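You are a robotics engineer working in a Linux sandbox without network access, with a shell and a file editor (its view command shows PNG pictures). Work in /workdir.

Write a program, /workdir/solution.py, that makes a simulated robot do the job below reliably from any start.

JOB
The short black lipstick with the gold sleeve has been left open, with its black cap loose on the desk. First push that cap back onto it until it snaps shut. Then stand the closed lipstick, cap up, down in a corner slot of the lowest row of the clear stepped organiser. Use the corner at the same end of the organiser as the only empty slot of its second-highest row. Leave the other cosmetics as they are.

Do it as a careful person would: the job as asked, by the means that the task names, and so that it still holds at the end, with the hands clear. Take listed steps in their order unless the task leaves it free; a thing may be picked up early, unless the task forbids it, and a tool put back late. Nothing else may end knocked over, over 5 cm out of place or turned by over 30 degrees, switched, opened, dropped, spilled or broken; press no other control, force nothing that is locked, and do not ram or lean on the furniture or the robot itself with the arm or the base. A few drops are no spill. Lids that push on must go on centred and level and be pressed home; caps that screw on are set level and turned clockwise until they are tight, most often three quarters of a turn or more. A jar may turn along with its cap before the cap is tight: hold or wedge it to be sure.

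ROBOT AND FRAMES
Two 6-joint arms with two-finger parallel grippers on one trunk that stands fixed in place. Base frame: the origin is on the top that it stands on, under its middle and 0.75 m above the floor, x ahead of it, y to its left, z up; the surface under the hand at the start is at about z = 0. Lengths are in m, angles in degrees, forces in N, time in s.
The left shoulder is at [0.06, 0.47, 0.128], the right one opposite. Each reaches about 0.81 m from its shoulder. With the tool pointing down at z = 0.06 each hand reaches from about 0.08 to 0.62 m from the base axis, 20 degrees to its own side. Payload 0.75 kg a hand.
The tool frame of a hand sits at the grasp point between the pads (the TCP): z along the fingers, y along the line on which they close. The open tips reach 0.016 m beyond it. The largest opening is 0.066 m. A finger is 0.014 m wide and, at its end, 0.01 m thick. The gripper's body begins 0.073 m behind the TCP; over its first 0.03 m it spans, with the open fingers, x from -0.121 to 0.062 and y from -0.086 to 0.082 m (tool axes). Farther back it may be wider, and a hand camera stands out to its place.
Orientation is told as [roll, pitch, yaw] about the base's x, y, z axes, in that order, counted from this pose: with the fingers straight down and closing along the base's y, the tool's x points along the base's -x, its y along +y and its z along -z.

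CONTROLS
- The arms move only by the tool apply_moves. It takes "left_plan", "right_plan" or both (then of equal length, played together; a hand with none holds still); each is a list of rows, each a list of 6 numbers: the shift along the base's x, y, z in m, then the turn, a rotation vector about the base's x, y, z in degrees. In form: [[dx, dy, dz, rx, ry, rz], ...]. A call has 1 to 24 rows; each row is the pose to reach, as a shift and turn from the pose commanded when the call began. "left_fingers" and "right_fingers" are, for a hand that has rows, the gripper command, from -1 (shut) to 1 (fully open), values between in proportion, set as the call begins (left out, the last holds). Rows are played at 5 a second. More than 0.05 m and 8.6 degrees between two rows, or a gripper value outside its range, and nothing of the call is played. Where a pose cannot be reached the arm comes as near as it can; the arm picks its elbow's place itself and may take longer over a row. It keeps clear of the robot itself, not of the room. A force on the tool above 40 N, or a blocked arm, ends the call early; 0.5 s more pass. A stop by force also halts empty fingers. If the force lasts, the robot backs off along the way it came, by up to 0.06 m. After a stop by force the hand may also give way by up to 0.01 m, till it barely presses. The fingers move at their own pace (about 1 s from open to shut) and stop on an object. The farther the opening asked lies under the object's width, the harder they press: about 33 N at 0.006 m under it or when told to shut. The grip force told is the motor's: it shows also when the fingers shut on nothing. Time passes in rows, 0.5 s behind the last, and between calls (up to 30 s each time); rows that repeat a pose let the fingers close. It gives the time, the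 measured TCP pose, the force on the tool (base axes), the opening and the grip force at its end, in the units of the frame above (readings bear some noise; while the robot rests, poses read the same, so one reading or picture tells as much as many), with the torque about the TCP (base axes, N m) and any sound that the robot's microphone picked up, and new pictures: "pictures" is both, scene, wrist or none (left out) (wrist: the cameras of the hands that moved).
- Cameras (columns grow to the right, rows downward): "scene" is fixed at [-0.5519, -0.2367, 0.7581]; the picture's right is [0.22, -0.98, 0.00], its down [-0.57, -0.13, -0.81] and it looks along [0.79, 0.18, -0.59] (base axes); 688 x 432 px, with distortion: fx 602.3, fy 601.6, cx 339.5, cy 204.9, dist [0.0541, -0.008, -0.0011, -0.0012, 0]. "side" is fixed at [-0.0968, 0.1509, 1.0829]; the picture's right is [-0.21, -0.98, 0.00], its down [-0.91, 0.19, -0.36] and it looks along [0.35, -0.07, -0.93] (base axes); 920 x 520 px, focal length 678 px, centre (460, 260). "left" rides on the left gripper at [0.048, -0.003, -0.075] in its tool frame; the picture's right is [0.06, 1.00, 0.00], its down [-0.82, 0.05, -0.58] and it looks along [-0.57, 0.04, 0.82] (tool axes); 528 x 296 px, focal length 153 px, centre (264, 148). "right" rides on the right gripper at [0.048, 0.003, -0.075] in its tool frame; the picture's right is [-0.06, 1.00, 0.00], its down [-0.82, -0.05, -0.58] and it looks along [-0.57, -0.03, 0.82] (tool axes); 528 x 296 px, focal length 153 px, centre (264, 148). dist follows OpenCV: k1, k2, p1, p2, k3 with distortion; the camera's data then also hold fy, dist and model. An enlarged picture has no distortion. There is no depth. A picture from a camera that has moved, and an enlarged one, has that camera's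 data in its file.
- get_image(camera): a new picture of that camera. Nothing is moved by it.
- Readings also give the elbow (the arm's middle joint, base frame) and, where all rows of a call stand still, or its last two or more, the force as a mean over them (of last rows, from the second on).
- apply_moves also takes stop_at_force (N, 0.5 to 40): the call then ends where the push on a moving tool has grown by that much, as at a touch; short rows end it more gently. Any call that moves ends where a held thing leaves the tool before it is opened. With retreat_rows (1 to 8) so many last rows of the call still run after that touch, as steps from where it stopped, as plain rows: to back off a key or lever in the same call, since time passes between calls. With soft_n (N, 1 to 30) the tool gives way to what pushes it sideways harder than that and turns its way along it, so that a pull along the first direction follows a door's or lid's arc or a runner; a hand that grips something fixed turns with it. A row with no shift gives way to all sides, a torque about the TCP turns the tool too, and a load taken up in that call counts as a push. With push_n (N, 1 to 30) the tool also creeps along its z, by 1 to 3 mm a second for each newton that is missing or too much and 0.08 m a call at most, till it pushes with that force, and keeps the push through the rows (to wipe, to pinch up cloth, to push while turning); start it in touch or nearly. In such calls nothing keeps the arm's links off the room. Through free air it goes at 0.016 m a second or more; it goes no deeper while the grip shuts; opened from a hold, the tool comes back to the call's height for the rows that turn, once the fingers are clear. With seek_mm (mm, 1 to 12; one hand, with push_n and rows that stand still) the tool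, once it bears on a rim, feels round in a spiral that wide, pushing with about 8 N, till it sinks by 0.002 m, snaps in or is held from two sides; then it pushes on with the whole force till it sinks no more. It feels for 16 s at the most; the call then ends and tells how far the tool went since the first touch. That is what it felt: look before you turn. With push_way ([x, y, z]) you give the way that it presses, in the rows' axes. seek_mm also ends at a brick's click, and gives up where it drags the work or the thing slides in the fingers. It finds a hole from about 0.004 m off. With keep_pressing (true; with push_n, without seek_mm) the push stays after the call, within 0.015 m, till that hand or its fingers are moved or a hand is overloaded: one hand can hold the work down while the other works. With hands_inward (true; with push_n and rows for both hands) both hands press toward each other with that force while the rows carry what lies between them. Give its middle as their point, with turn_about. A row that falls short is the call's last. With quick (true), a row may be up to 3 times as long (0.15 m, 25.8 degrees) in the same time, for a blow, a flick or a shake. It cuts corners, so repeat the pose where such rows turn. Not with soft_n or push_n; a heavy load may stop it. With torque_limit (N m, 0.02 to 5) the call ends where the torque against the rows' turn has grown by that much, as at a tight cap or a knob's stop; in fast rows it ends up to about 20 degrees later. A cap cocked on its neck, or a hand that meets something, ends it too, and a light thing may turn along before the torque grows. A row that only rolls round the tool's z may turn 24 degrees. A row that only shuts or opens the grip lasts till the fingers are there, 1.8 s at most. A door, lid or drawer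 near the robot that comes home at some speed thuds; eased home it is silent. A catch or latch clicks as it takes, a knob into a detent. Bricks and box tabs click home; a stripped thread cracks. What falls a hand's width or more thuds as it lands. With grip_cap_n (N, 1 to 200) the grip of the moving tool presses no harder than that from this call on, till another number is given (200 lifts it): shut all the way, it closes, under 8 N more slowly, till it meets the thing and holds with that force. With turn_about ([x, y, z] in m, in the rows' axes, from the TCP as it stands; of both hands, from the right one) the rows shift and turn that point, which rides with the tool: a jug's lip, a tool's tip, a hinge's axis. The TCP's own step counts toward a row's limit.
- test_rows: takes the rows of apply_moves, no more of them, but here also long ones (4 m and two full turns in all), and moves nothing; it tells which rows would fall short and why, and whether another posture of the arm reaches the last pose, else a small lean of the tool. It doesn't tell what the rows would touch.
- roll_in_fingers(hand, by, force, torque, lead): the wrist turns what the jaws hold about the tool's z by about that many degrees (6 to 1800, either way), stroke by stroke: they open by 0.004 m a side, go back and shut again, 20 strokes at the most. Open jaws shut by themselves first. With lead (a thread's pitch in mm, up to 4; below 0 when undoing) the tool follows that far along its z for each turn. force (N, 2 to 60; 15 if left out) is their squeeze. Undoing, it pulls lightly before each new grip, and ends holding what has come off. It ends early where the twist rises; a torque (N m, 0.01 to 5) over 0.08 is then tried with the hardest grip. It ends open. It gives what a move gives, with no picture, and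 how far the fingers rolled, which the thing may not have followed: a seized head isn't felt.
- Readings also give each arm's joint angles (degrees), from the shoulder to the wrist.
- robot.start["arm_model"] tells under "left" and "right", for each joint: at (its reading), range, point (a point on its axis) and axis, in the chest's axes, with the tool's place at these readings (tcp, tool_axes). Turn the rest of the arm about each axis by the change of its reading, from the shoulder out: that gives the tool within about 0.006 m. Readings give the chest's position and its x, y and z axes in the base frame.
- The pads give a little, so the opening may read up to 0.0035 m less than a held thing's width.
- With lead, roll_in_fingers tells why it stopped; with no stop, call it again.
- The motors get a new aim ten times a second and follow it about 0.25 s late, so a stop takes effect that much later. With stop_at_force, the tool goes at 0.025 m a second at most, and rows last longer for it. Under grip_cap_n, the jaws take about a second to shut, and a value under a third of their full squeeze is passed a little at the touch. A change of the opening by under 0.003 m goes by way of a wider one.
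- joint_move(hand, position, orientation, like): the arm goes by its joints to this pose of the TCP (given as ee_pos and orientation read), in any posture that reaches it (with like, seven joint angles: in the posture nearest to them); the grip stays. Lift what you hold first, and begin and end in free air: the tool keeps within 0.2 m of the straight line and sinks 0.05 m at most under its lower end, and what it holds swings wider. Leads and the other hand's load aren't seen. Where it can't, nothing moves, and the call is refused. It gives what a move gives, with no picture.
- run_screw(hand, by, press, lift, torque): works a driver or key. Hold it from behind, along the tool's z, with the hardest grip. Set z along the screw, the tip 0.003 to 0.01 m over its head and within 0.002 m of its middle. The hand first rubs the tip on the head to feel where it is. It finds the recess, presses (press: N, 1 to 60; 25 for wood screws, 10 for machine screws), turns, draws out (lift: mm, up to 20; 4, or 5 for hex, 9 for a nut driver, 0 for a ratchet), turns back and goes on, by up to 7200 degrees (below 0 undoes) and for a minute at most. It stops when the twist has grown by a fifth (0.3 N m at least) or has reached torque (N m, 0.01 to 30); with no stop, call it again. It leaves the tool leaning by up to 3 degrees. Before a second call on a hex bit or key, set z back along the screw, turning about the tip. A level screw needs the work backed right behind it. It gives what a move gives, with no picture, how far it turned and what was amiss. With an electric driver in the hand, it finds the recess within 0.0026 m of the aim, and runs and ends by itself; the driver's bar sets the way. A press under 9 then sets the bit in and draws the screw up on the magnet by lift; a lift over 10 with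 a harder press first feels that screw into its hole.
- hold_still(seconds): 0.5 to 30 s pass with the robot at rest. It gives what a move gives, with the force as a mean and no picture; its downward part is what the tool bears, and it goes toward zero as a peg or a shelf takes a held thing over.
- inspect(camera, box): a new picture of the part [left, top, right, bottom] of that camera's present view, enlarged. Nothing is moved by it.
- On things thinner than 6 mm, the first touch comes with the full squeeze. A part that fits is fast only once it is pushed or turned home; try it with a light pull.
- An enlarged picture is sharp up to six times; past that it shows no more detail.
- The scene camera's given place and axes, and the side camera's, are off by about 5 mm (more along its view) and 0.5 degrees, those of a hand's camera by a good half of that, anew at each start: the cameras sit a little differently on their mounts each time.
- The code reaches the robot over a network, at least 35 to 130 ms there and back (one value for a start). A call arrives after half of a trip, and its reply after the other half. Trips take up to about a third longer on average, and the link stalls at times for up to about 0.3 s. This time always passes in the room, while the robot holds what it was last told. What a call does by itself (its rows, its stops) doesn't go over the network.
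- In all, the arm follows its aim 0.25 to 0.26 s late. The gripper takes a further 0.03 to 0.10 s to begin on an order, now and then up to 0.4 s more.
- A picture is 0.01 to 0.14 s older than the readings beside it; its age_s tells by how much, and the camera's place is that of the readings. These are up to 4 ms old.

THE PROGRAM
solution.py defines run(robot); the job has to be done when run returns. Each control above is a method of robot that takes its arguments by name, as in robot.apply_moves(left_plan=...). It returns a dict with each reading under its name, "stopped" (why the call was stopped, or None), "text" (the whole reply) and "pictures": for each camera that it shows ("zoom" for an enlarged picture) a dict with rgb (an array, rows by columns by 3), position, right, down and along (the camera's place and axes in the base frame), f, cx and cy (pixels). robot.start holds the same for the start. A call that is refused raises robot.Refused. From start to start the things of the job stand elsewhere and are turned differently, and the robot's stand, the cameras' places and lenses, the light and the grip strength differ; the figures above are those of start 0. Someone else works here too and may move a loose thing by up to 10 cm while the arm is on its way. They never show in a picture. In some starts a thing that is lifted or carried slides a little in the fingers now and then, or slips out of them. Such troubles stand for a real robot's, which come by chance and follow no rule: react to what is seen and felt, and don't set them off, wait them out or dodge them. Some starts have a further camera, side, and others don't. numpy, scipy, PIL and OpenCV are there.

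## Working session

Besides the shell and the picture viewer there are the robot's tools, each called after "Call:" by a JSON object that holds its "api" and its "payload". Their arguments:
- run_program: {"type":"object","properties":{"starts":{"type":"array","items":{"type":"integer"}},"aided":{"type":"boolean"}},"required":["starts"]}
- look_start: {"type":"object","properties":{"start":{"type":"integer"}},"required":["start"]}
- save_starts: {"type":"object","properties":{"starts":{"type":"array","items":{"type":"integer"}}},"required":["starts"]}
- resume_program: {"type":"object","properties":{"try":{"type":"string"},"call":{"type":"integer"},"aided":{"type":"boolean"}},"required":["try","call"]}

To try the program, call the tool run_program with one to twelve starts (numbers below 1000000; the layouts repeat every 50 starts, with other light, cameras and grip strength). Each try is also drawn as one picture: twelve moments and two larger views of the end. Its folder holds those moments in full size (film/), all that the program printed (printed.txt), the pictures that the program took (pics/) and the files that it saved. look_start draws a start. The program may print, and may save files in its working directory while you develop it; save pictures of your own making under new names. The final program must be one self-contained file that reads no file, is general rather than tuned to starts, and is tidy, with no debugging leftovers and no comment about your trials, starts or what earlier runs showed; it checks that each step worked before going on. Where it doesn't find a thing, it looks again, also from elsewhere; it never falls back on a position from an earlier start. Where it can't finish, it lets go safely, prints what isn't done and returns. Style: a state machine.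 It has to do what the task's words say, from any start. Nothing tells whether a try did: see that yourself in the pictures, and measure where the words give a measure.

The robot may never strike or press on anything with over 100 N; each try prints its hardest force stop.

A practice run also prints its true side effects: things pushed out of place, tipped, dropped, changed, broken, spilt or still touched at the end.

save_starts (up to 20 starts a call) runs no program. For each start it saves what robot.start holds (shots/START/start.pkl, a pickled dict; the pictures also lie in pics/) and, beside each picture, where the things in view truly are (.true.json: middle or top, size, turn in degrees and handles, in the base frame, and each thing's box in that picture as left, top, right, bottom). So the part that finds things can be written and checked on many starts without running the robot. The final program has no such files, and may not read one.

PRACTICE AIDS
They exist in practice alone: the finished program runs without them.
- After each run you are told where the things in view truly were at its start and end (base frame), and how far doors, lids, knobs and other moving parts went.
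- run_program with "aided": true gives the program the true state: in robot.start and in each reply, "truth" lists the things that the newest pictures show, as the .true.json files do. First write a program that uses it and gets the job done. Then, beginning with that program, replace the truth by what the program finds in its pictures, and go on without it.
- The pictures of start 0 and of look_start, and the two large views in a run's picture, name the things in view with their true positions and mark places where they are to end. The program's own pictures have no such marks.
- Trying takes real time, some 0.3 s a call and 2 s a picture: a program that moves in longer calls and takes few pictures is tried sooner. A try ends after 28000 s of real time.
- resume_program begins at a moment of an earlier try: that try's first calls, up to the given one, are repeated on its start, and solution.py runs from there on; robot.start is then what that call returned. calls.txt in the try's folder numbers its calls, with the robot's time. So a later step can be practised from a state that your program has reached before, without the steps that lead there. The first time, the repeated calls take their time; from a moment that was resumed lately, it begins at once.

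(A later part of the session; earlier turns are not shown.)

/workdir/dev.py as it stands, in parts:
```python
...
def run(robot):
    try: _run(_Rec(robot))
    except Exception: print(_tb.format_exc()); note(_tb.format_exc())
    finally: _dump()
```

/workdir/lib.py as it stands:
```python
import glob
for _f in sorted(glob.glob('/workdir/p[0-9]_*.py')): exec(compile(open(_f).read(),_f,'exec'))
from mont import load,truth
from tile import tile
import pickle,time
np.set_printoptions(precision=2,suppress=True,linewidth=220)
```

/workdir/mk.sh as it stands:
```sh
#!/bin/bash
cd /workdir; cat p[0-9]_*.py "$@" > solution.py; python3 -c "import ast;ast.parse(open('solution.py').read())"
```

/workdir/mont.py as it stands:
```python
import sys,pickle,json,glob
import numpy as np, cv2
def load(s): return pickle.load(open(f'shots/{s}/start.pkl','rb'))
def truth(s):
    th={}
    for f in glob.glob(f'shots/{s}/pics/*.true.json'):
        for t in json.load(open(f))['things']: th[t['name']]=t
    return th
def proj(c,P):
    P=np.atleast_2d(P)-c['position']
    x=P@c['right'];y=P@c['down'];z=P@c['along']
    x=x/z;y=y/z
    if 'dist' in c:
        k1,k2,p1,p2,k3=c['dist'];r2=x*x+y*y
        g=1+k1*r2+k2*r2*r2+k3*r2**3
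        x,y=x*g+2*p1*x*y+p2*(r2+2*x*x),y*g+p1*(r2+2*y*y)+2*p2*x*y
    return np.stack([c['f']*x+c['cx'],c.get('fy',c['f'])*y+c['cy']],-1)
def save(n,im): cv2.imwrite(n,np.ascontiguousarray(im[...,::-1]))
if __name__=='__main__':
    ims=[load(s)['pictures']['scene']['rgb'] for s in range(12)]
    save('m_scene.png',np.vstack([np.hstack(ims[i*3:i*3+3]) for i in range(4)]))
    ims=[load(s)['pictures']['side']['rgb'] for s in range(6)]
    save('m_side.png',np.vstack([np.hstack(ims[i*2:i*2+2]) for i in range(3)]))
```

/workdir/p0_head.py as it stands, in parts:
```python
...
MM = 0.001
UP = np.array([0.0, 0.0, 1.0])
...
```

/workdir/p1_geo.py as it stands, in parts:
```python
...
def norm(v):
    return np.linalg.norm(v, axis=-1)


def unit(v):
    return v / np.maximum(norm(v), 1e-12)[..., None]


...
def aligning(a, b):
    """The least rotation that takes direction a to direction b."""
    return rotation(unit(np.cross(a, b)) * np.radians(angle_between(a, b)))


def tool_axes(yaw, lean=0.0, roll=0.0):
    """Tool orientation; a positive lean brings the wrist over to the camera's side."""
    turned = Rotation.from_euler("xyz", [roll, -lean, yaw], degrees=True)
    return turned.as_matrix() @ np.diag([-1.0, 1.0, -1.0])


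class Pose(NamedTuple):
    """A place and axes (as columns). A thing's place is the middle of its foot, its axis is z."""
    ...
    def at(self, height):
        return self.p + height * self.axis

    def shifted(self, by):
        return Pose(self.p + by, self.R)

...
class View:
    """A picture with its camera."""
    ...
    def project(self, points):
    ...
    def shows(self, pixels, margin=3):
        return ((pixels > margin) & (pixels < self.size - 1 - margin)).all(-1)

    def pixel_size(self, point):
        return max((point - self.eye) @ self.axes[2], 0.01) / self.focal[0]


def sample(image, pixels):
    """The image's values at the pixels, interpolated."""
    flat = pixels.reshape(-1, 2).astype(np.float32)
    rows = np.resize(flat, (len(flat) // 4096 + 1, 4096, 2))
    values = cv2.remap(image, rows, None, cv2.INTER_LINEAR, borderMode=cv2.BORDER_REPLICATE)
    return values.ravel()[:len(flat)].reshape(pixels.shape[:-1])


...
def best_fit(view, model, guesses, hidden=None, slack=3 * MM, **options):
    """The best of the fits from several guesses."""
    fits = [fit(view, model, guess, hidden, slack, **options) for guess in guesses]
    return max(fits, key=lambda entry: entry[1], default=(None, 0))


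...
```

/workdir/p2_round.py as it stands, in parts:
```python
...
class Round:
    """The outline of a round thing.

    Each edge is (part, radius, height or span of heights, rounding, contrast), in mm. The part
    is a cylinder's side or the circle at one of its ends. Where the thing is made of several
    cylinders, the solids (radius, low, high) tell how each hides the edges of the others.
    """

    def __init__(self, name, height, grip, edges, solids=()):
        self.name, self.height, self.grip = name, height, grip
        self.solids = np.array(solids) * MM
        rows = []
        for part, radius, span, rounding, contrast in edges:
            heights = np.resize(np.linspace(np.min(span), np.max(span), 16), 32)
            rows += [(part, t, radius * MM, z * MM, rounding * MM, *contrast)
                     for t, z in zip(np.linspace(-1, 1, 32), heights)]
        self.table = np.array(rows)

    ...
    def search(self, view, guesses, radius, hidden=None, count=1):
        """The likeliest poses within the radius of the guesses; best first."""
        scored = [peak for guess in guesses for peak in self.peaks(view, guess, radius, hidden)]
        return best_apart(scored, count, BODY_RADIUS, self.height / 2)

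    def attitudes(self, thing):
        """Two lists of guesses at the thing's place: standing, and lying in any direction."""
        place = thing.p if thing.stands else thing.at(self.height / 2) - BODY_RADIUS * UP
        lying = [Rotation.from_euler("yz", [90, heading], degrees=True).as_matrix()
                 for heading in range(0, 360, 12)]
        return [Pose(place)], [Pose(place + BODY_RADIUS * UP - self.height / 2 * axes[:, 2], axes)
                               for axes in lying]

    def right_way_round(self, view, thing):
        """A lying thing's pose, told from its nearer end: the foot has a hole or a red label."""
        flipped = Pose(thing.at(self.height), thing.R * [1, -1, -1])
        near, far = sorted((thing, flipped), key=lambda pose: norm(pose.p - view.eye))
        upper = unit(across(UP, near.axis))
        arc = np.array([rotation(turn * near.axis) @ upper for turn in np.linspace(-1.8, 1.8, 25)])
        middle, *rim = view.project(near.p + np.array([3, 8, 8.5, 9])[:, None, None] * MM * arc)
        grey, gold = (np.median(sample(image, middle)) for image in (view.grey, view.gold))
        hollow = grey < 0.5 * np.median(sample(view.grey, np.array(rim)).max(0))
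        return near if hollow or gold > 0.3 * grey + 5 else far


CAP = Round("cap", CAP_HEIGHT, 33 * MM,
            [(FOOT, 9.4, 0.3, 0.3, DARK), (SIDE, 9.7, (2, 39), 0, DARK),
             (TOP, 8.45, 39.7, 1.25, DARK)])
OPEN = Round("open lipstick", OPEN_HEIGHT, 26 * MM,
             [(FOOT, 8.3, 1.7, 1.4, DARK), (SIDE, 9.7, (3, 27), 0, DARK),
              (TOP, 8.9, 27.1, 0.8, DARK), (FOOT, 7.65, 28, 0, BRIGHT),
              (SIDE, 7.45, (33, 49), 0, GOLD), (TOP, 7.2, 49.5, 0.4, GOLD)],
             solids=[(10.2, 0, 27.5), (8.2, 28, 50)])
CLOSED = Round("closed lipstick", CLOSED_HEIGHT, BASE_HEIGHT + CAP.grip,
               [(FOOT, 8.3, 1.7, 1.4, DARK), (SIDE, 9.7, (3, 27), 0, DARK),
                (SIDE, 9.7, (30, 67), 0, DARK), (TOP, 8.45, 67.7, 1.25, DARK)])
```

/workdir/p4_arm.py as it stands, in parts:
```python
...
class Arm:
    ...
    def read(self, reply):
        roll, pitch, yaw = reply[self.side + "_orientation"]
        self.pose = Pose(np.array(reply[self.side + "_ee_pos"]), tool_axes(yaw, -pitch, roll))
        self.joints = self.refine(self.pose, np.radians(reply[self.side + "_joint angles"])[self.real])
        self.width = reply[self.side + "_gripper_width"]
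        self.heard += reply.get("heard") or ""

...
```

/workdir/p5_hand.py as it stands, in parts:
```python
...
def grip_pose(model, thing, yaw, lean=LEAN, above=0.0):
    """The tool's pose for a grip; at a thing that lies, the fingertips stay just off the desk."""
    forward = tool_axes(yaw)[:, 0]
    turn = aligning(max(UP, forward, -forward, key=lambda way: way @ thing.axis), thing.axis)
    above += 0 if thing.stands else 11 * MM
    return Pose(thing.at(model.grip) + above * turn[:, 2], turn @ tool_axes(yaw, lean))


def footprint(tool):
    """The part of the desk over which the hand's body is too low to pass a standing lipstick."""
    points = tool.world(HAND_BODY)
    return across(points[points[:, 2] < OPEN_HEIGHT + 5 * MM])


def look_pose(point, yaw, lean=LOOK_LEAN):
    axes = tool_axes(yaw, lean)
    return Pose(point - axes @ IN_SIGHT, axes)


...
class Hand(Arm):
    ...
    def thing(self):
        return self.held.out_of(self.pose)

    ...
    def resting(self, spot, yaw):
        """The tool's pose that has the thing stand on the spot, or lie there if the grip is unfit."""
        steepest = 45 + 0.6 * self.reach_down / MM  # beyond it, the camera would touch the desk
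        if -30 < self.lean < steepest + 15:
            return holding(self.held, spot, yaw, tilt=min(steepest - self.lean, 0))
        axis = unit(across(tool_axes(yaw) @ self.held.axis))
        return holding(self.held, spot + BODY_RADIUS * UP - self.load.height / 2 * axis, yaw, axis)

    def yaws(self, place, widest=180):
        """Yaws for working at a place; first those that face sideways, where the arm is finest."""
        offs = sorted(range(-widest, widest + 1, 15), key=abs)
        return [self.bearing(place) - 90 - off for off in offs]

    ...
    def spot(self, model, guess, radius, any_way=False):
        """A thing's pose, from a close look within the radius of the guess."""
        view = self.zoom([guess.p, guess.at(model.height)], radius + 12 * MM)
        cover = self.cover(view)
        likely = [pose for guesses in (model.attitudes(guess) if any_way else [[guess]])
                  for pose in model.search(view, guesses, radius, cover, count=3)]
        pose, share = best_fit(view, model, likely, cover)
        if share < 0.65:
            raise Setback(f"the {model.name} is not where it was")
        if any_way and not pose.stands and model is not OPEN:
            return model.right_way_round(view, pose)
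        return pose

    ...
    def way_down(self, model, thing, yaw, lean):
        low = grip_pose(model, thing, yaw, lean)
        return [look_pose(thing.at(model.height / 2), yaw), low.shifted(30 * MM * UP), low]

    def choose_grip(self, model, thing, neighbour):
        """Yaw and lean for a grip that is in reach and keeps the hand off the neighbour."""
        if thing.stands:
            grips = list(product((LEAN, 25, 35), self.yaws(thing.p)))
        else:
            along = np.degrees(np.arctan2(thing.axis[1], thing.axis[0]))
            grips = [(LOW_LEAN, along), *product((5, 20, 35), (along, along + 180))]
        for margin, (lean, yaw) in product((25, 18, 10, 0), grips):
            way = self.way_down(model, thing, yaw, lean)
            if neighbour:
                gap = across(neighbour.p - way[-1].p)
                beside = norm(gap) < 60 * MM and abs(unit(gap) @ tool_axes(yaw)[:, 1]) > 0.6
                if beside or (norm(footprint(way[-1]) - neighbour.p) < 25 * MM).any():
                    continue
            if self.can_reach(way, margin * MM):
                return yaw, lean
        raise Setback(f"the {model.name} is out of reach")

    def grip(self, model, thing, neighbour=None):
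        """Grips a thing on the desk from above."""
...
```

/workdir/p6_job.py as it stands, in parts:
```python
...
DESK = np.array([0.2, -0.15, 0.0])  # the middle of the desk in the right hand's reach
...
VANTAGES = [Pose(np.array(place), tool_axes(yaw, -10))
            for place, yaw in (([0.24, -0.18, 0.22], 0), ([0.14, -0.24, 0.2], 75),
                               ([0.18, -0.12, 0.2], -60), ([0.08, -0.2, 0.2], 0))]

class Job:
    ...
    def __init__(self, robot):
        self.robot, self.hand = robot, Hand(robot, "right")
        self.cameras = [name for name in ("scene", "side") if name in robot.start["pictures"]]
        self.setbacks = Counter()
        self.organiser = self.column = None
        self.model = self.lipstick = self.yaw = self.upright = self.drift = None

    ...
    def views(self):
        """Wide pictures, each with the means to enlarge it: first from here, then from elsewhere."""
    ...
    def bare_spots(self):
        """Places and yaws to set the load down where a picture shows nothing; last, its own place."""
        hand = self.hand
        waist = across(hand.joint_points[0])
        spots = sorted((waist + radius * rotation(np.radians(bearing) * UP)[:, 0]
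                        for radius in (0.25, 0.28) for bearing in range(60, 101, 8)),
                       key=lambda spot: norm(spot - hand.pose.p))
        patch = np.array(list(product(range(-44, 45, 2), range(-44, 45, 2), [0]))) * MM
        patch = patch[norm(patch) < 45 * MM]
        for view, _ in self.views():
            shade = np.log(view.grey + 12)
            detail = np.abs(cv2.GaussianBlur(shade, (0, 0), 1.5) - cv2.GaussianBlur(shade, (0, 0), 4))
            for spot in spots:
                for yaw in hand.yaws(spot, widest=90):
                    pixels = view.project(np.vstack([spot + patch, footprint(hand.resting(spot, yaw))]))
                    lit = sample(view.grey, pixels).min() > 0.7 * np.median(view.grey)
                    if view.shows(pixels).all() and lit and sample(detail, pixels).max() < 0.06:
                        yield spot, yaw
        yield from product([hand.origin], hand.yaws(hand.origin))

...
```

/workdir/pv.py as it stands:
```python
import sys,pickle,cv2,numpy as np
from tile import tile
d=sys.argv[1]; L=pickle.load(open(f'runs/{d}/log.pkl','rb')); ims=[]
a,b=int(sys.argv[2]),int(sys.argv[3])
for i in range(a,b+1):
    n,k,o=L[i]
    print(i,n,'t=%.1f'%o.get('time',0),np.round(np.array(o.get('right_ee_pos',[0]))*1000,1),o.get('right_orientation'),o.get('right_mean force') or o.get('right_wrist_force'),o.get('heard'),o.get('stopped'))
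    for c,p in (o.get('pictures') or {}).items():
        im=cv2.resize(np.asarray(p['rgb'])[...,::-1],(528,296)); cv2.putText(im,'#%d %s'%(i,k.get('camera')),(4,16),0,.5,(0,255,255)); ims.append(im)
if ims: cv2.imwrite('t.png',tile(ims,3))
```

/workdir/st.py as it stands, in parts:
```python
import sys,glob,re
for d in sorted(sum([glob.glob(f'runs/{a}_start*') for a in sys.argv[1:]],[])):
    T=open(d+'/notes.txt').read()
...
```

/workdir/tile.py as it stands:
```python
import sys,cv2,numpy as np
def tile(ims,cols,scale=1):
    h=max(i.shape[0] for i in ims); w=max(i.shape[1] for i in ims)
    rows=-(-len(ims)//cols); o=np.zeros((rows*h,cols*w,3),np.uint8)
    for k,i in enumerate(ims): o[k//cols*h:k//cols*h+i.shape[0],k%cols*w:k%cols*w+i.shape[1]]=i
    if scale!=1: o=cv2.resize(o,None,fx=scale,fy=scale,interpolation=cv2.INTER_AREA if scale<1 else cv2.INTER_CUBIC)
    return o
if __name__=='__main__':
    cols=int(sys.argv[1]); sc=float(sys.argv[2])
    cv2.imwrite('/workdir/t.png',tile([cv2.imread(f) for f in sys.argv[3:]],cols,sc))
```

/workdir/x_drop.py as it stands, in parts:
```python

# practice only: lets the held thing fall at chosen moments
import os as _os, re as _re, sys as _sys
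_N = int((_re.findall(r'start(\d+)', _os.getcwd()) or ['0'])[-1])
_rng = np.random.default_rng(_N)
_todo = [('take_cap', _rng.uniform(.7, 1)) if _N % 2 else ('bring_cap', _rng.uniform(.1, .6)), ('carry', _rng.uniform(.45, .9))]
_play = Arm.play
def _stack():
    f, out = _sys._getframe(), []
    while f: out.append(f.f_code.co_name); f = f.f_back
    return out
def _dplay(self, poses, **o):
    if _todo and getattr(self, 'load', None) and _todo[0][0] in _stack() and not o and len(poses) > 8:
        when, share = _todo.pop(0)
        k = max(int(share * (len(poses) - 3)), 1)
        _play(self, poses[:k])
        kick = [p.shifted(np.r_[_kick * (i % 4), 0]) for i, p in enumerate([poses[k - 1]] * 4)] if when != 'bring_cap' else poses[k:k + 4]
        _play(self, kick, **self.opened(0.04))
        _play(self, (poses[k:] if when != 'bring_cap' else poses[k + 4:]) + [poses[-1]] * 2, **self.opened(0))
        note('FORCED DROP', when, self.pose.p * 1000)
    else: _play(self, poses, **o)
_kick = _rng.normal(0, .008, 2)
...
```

View /workdir/runs/031_start175/film.png

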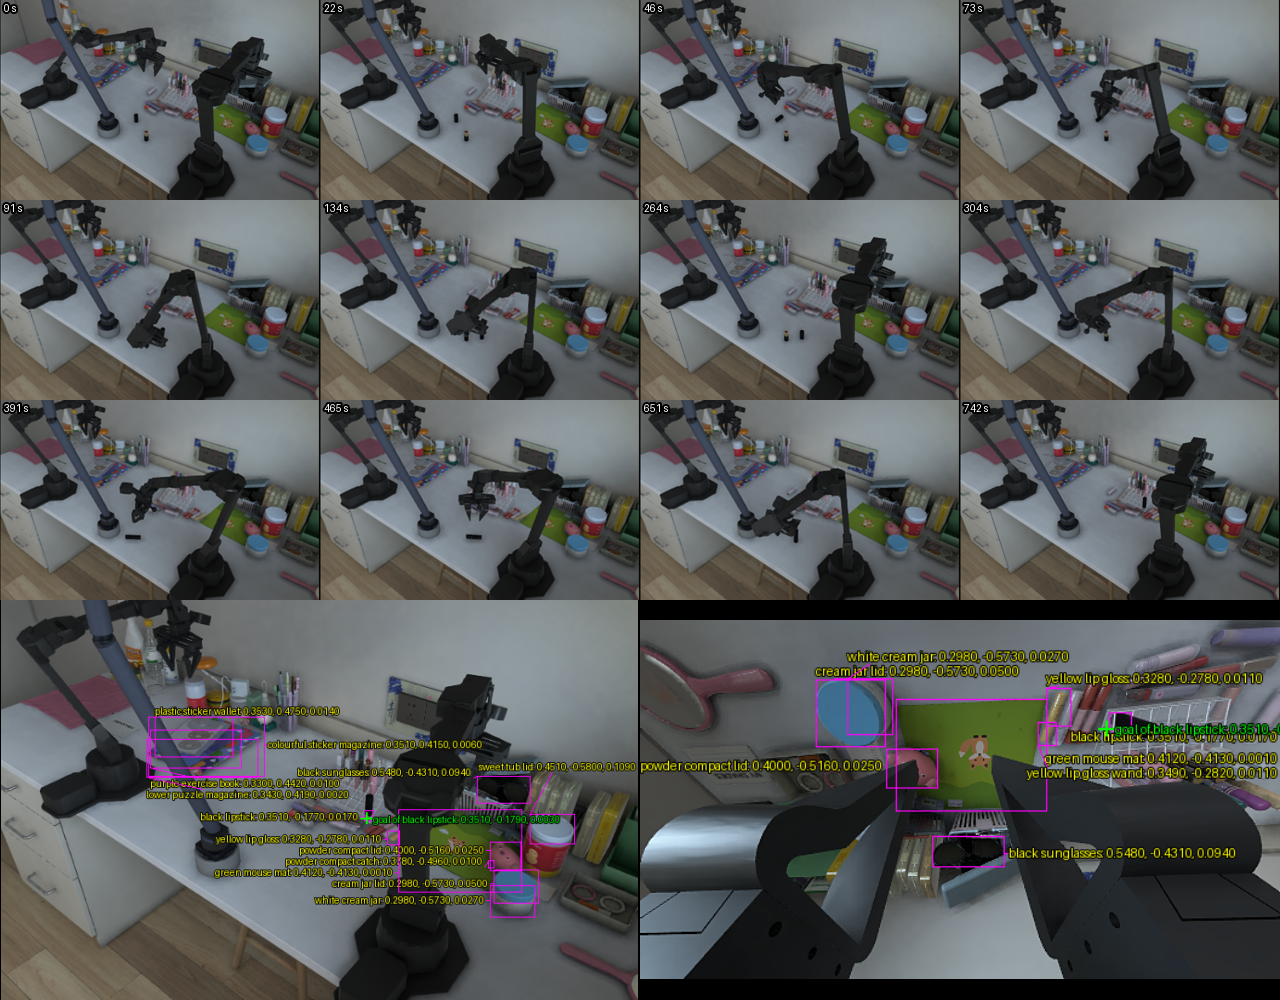

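```bash
cd /workdir && python3 pv.py 031_start175 152 179 | cut -c1-150 | grep -v -E "test_rows|inspect|get_im"; python3 -c "
import pickle;L=pickle.load(open('runs/031_start175/log.pkl','rb'));print(L[164][2]['text'][:900]);print(np.round(L[164][1]['right_plan'],3)) if 0 else print(len(L[164][1]['right_plan']),L[164][1]['right_plan'][12],L[164][1]['right_plan'][-1])"; sed -n '/#189 t=480/,$p' runs/031_start175/notes.txt | grep -v -E "cap_offset|slot_offset|find_slot|take_stock ->|capping_yaw" | cut -c1-130 | head -24
```

```text
154 apply_moves t=395.4 [  55.4 -144.9   48. ] [-0.2, -9.6, 126.0] [0.7, -0.1, 0.0] None None
156 apply_moves t=397.6 [  53.4 -144.6   16.9] [-0.1, -6.2, 125.5] [0.5, -6.3, -2.3] None None
158 apply_moves t=399.9 [  53.6 -144.3   17. ] [-0.2, -6.2, 125.6] [0.72, -0.09, -0.06] None None
159 apply_moves t=402.4 [  53.7 -145.3   46.4] [-0.2, -6.1, 125.9] [-1.3, -2.6, -3.4] None None
160 joint_move t=403.3 [  53.7 -145.3   46.4] [-0.2, -6.1, 125.9] [0.7, 4.7, -1.1] None None
164 apply_moves t=407.0 [  53.4 -145.5  141.3] [-0.2, -6.2, 125.9] [0.0, -2.3, -3.3] thud stopped in row 13 (right hand): the held thing left the tool
169 joint_move t=408.1 [  53.7 -145.5  141.3] [-0.2, -6.2, 125.9] [0.9, 4.4, 0.5] None None
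178 apply_moves t=457.6 [ 104.6 -201.8  121.3] [-0.3, -25.1, 120.2] [0.1, 0.5, -0.6] None None
time: 407.0
left_ee_pos: [0.299, 0.4204, 0.2639]
left_orientation: [-1.1, -1.2, 0.1]
left_wrist_force: [-0.5, 0.0, -0.2]
left_moment: [0.01, -0.01, 0.01]
left_gripper_width: 0.066
left_grip_force: 0.1
left_joint angles: [11.0, -22.3, 0.0, 105.5, 0.9, 95.5, 11.1]
left_elbow: [0.002, 0.4819, 0.432]
right_ee_pos: [0.0534, -0.1455, 0.1413]
right_orientation: [-0.2, -6.2, 125.9]
right_wrist_force: [0.0, -2.3, -3.3]
right_moment: [0.35, 0.04, -0.07]
right_gripper_width: 0.0
right_grip_force: 20.7
right_joint angles: [89.0, -7.2, 0.0, 115.3, 3.9, 66.9, -38.3]
right_elbow: [0.0599, -0.4483, 0.4316]
right joints allow a turn about the tool's z of: [210.0, -130.0]
chest position: [-0.0, 0.0001, 0.128]
chest axes: [[1.0, 0.0, 0.0], [0.0, 1.0, 0.0], [0.0, 0.0, 1.0]]
heard: thud
stopped in row 13 (right hand): the held thing left the tool; the commanded pose is now the measured one
13 [-6.022474361347396e-05, -0.0016841372320030024, 0.09515696297024387, 0.05900159438963958, 0.007019615781677091, 0.005464211863018743] [-6.022474361347396e-05, -0.0016841372320030024, 0.09515696297024387, 0.05900159438963958, 0.007019615781677091, 0.005464211863018743]
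#189 t=480 spot -> P[  69.9 -162.7   12. ] ax[ 32.9 -46.9] clos=0.98
#190 t=482 grip -> None held P[54.3  0.  30.5] ax[-54.2  -0. ] w=18.9 clos=0.98
#193 t=486 measure_load -> None held P[53.6 -1.9 31.1] ax[-53.9  -0.3] w=18.9 clos=1.00
#193 t=486 take_lipstick -> set_down 
#213 t=515 measure_load -> None held P[53.6 -1.9 31. ] ax[-53.9  -0.3] w=18.9 clos=1.00
#215 t=520 push -> None [  74.9 -217.5   61.4] F[1.05, -2.81, 4.3]
#218 t=528 set_down -> take_stock 
#248 t=676 find -> closed lipstick P[  88.2 -212.     0. ] ax[0. 0.] clos=1.00
#249 t=676 choose_grip -> -6.2 15.0 
#252 t=686 spot -> P[  80.  -221.3   -2.9] ax[0.8 2.3] clos=0.88
#255 t=690 spot -> P[  80.1 -218.2   -1.1] ax[0.7 1.8] clos=0.88
#257 t=692 spot -> P[  81.5 -217.1   -1.4] ax[0.6 1.7] clos=0.93
#258 t=694 grip -> None held P[14.8  0.  59.9] ax[-14.6  -0. ] w=18.8 clos=0.93
#258 t=694 take_lipstick -> press 
#259 t=697 push -> None [  81.7 -212.4   58.3] F[-0.57, 0.76, 17.0]
#262 t=700 measure_load -> None held P[15.  -2.7 58.2] ax[-14.6   0.6] w=18.8 clos=0.98
#262 t=700 press -> take_stock 
#265 t=708 measure_load -> None held P[15.1 -2.7 58.1] ax[-14.3   0.6] w=18.8 clos=0.98
#268 t=711 measure_load -> None held P[15.1 -2.6 58.3] ax[-14.7   0.5] w=18.8 clos=0.97
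#270 t=715 carry -> lower 
#281 t=726 lower -> let_go 
#285 t=733 let_go -> finish 
#287 t=742 finish -> None 
```

View /workdir/t.png

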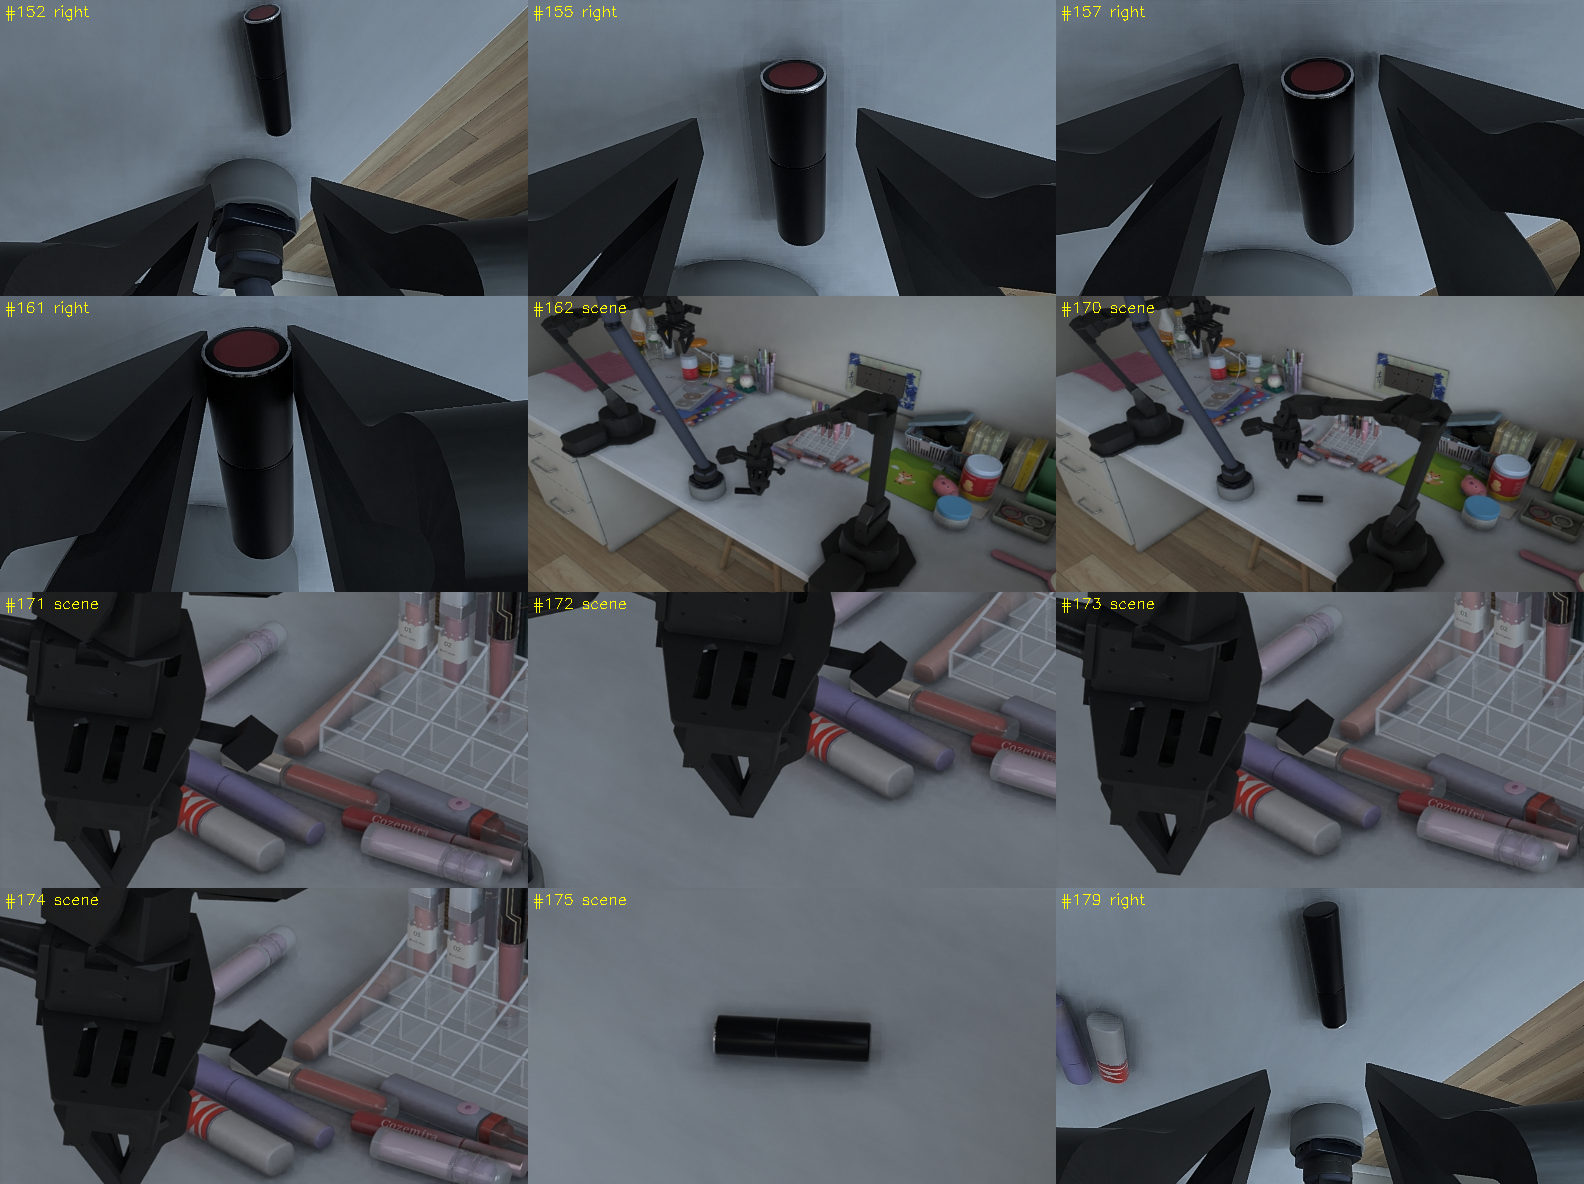

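```bash
cd /workdir && cat > l4.py <<'E'
from lib import *
import re,glob,sys
ims=[]
for d in sorted(sum([glob.glob(f'runs/{a}_start*') for a in sys.argv[1:]],[])):
    L=pickle.load(open(d+'/log.pkl','rb')); T=open(d+'/notes.txt').read()
    for i,p,ax,name in re.findall(r'choose_grip -> .*\n#(\d+) t=\d+ spot -> P\[(.*?)\] ax\[(.*?)\] (cap|clos)',T):
        ax=np.radians(np.array(ax.split(),float))
        if norm(ax)<.8: continue
        model={'cap':CAP,'clos':CLOSED}[name]; v=View(L[int(i)][2]['pictures']['zoom'])
        g=Pose(np.array(p.split(),float)*MM,aligning(UP,unit(np.r_[ax,0])))
        pose,s=best_fit(v,model,model.search(v,model.attitudes(g)[1],0.02))
        r=model.right_way_round(v,pose); foot=norm(r.p-v.eye)<norm(r.at(model.height)-v.eye)
        end=r.p if foot else r.at(model.height); c=v.project(end).round().astype(int); h=int(14*MM/v.pixel_size(end))
        im=np.ascontiguousarray((255*(v.rgb[...,::-1]/255)**.5).astype(np.uint8))
        im=cv2.copyMakeBorder(im,h,h,h,h,0)[c[1]:c[1]+2*h,c[0]:c[0]+2*h]; im=cv2.resize(im,(180,180),interpolation=cv2.INTER_CUBIC)
        cv2.circle(im,(90,90),2,(0,255,0),-1); cv2.putText(im,'%s#%s %s'%(d[-3:],i,'FOOT' if foot else 'top'),(2,12),0,.45,(0,255,255)); ims.append(im)
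cv2.imwrite('t.png',tile(ims,8))
E
python3 l4.py 031
```

```text
(no output)
```

View /workdir/t.png

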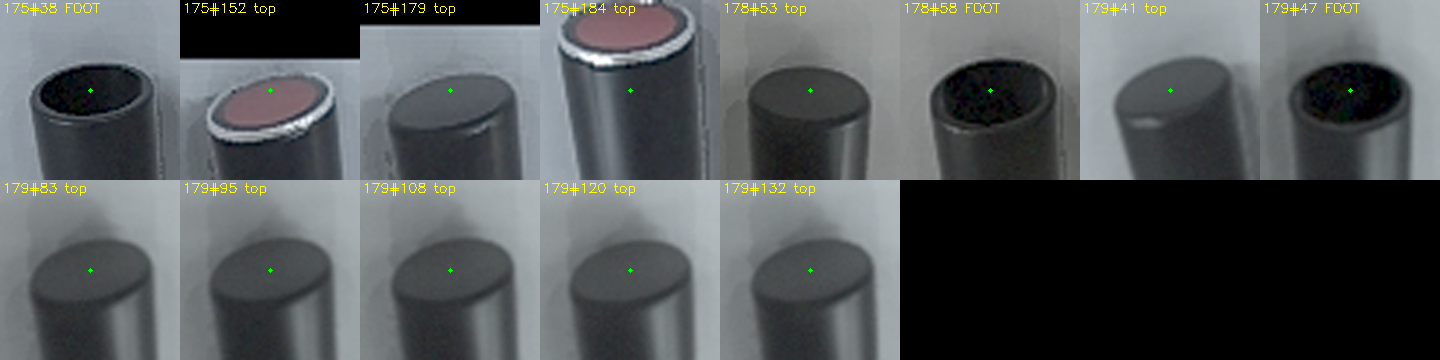

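```bash
cd /workdir && python3 - <<'E'
def sub(f,a,b,n=1):
    s=open(f).read(); assert s.count(a)>=1,(f,a); open(f,'w').write(s.replace(a,b) if n==0 else s.replace(a,b,n))
f='p2_round.py'
sub(f,'''        grey, gold = (np.median(sample(image, middle)) for image in (view.grey, view.gold))
        hollow = grey < 0.5 * np.median(sample(view.grey, np.array(rim)).max(0))
        return near if hollow or gold > 0.3 * grey + 5 else far
''','''        red, green, _ = (sample(channel, middle) for channel in cv2.split(view.rgb))
        hollow = np.median(green) < 0.5 * np.median(sample(view.grey, np.array(rim)).max(0))
        return near if hollow or np.percentile((red + 12) / (green + 12), 75) > 1.25 else far
''')
sub(f,'''        self.solids = np.array(solids) * MM
''','''        self.solids, self.plain = np.array(solids) * MM, not solids
''')
sub(f,'range(0, 360, 12)','range(0, 180 if self.plain else 360, 12)')
sub(f,'''    cylinders, the solids (radius, low, high) tell how each hides the edges of the others.
''','''    cylinders, the solids (radius, low, high) tell how each hides the edges of the others; a plain
    thing is one cylinder, whose outline is the same either way round.
''')
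f='p5_hand.py'
sub(f,'model is not OPEN:','model.plain:')
sub(f,'''        low = grip_pose(model, thing, yaw, lean)
        return [look_pose(thing.at(model.height / 2), yaw), low.shifted(30 * MM * UP), low]
''','''        """Poses for the first look, the approach and the grip."""
        low = grip_pose(model, thing, yaw, lean)
        nearer = 0 if thing.stands else model.height / 3 * tool_axes(yaw)[:, 0]
        return [look_pose(thing.at(model.height / 2) + nearer, yaw), low.shifted(30 * MM * UP), low]
''')
sub(f,'            if neighbour:\n','            if neighbour and margin:\n')
E
python3 l4.py 031; cat > l5.py <<'E'
from lib import *
import cProfile,pstats
L=pickle.load(open('runs/031_start175/log.pkl','rb'))
v=View(L[170][2]['pictures']['scene'])
cProfile.run('r=CLOSED.search(v,CLOSED.attitudes(Pose(DESK))[1],0.3,count=4)','/tmp/p')
pstats.Stats('/tmp/p').sort_stats('cumtime').print_stats(12)
E
python3 l5.py | tail -18 | cut -c1-130
```

```text
   Ordered by: cumulative time
   List reduced from 105 to 12 due to restriction <12>

   ncalls  tottime  percall  cumtime  percall filename:lineno(function)
        1    0.000    0.000    6.072    6.072 {built-in method builtins.exec}
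        1    0.000    0.000    6.071    6.071 <string>:1(<module>)
        1    0.016    0.016    6.071    6.071 /workdir/p2_round.py:87(search)
       37    0.233    0.006    6.054    0.164 /workdir/p2_round.py:68(peaks)
       15    0.144    0.010    4.612    0.307 /workdir/p2_round.py:54(likeness)
       45    1.994    0.044    2.426    0.054 /workdir/p1_geo.py:108(project)
       15    1.174    0.078    2.323    0.155 /workdir/p2_round.py:27(outline)
      392    0.862    0.002    0.862    0.002 {method 'reduce' of 'numpy.ufunc' objects}
      120    0.189    0.002    0.723    0.006 /workdir/p1_geo.py:12(dot)
      157    0.001    0.000    0.542    0.003 {method 'sum' of 'numpy.ndarray' objects}
```

View /workdir/t.png

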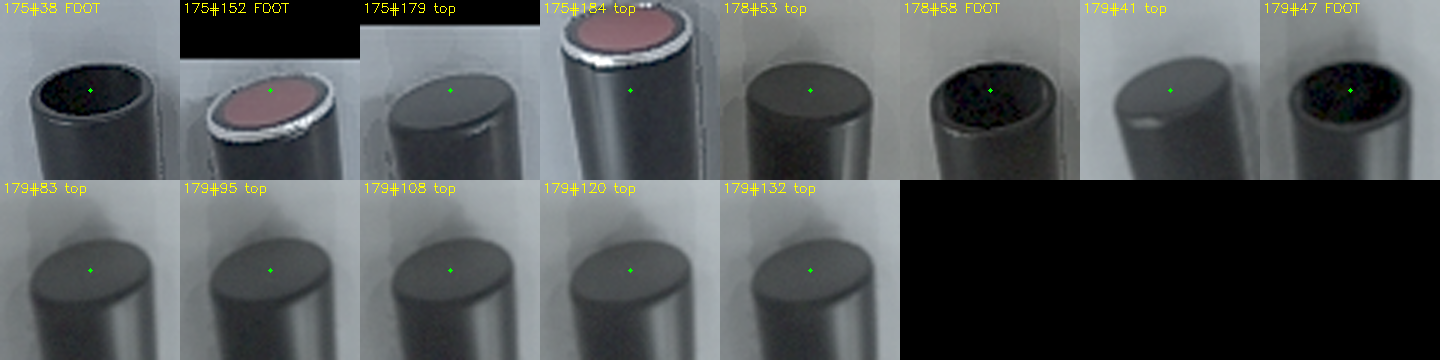

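```bash
cd /workdir && python3 - <<'E'
def sub(f,a,b,n=1):
    s=open(f).read(); assert s.count(a)>=1,(f,a); open(f,'w').write(s.replace(a,b) if n==0 else s.replace(a,b,n))
f='p2_round.py'
s=open(f).read(); a=s.index('        middle, *rim ='); b=s.index('\n\nCAP = Round(')
s=s[:a]+'''        radii = np.array([3, 8, 8.5, 9])[:, None, None] * MM
        middle, *rim = sample(view.grey, view.project(near.p + radii * arc))
        hollow = np.median(middle) < 0.5 * np.median(np.max(rim, 0))
        line = view.project(near.at(np.arange(-10, 4)[:, None] * MM))
        red, green, _ = (sample(channel, line) + 12 for channel in cv2.split(view.rgb))
        return near if hollow or np.percentile(red / green, 80) > 1.25 else far
'''+s[b:]
open(f,'w').write(s)
f='p6_job.py'
s=open(f).read(); a=s.index('        patch = np.array(list(product(range(-44'); b=s.index('        yield from product([hand.origin]')
s=s[:a]+'''        patch = np.array(list(product(range(-64, 65, 2), range(-64, 65, 2), [0]))) * MM
        for view, _ in self.views():
            shade = np.log(view.grey + 12)
            detail = np.abs(cv2.GaussianBlur(shade, (0, 0), 1.5) - cv2.GaussianBlur(shade, (0, 0), 4))
            taken = np.float32((detail > 0.06) | (view.grey < 0.7 * np.median(view.grey)))
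            for room, spot in product((65 * MM, 45 * MM), spots):
                for yaw in hand.yaws(spot, widest=90):
                    needed = np.vstack([spot + patch[norm(patch) < room], footprint(hand.resting(spot, yaw))])
                    pixels = view.project(needed)
                    if view.shows(pixels).all() and sample(taken, pixels).max() < 0.5:
                        yield spot, yaw
'''+s[b:]
s=s.replace('''(([0.24, -0.18, 0.22], 0), ([0.14, -0.24, 0.2], 75),
                               ([0.18, -0.12, 0.2], -60), ([0.08, -0.2, 0.2], 0))]''','''(([0.24, -0.18, 0.22], 0), ([0.08, -0.2, 0.2], 0),
                               ([0.14, -0.24, 0.2], 75), ([0.18, -0.12, 0.2], -60))]''')
open(f,'w').write(s)
E
python3 l4.py 031; ./mk.sh dev.py x_drop.py
```

```text
(no output)
```

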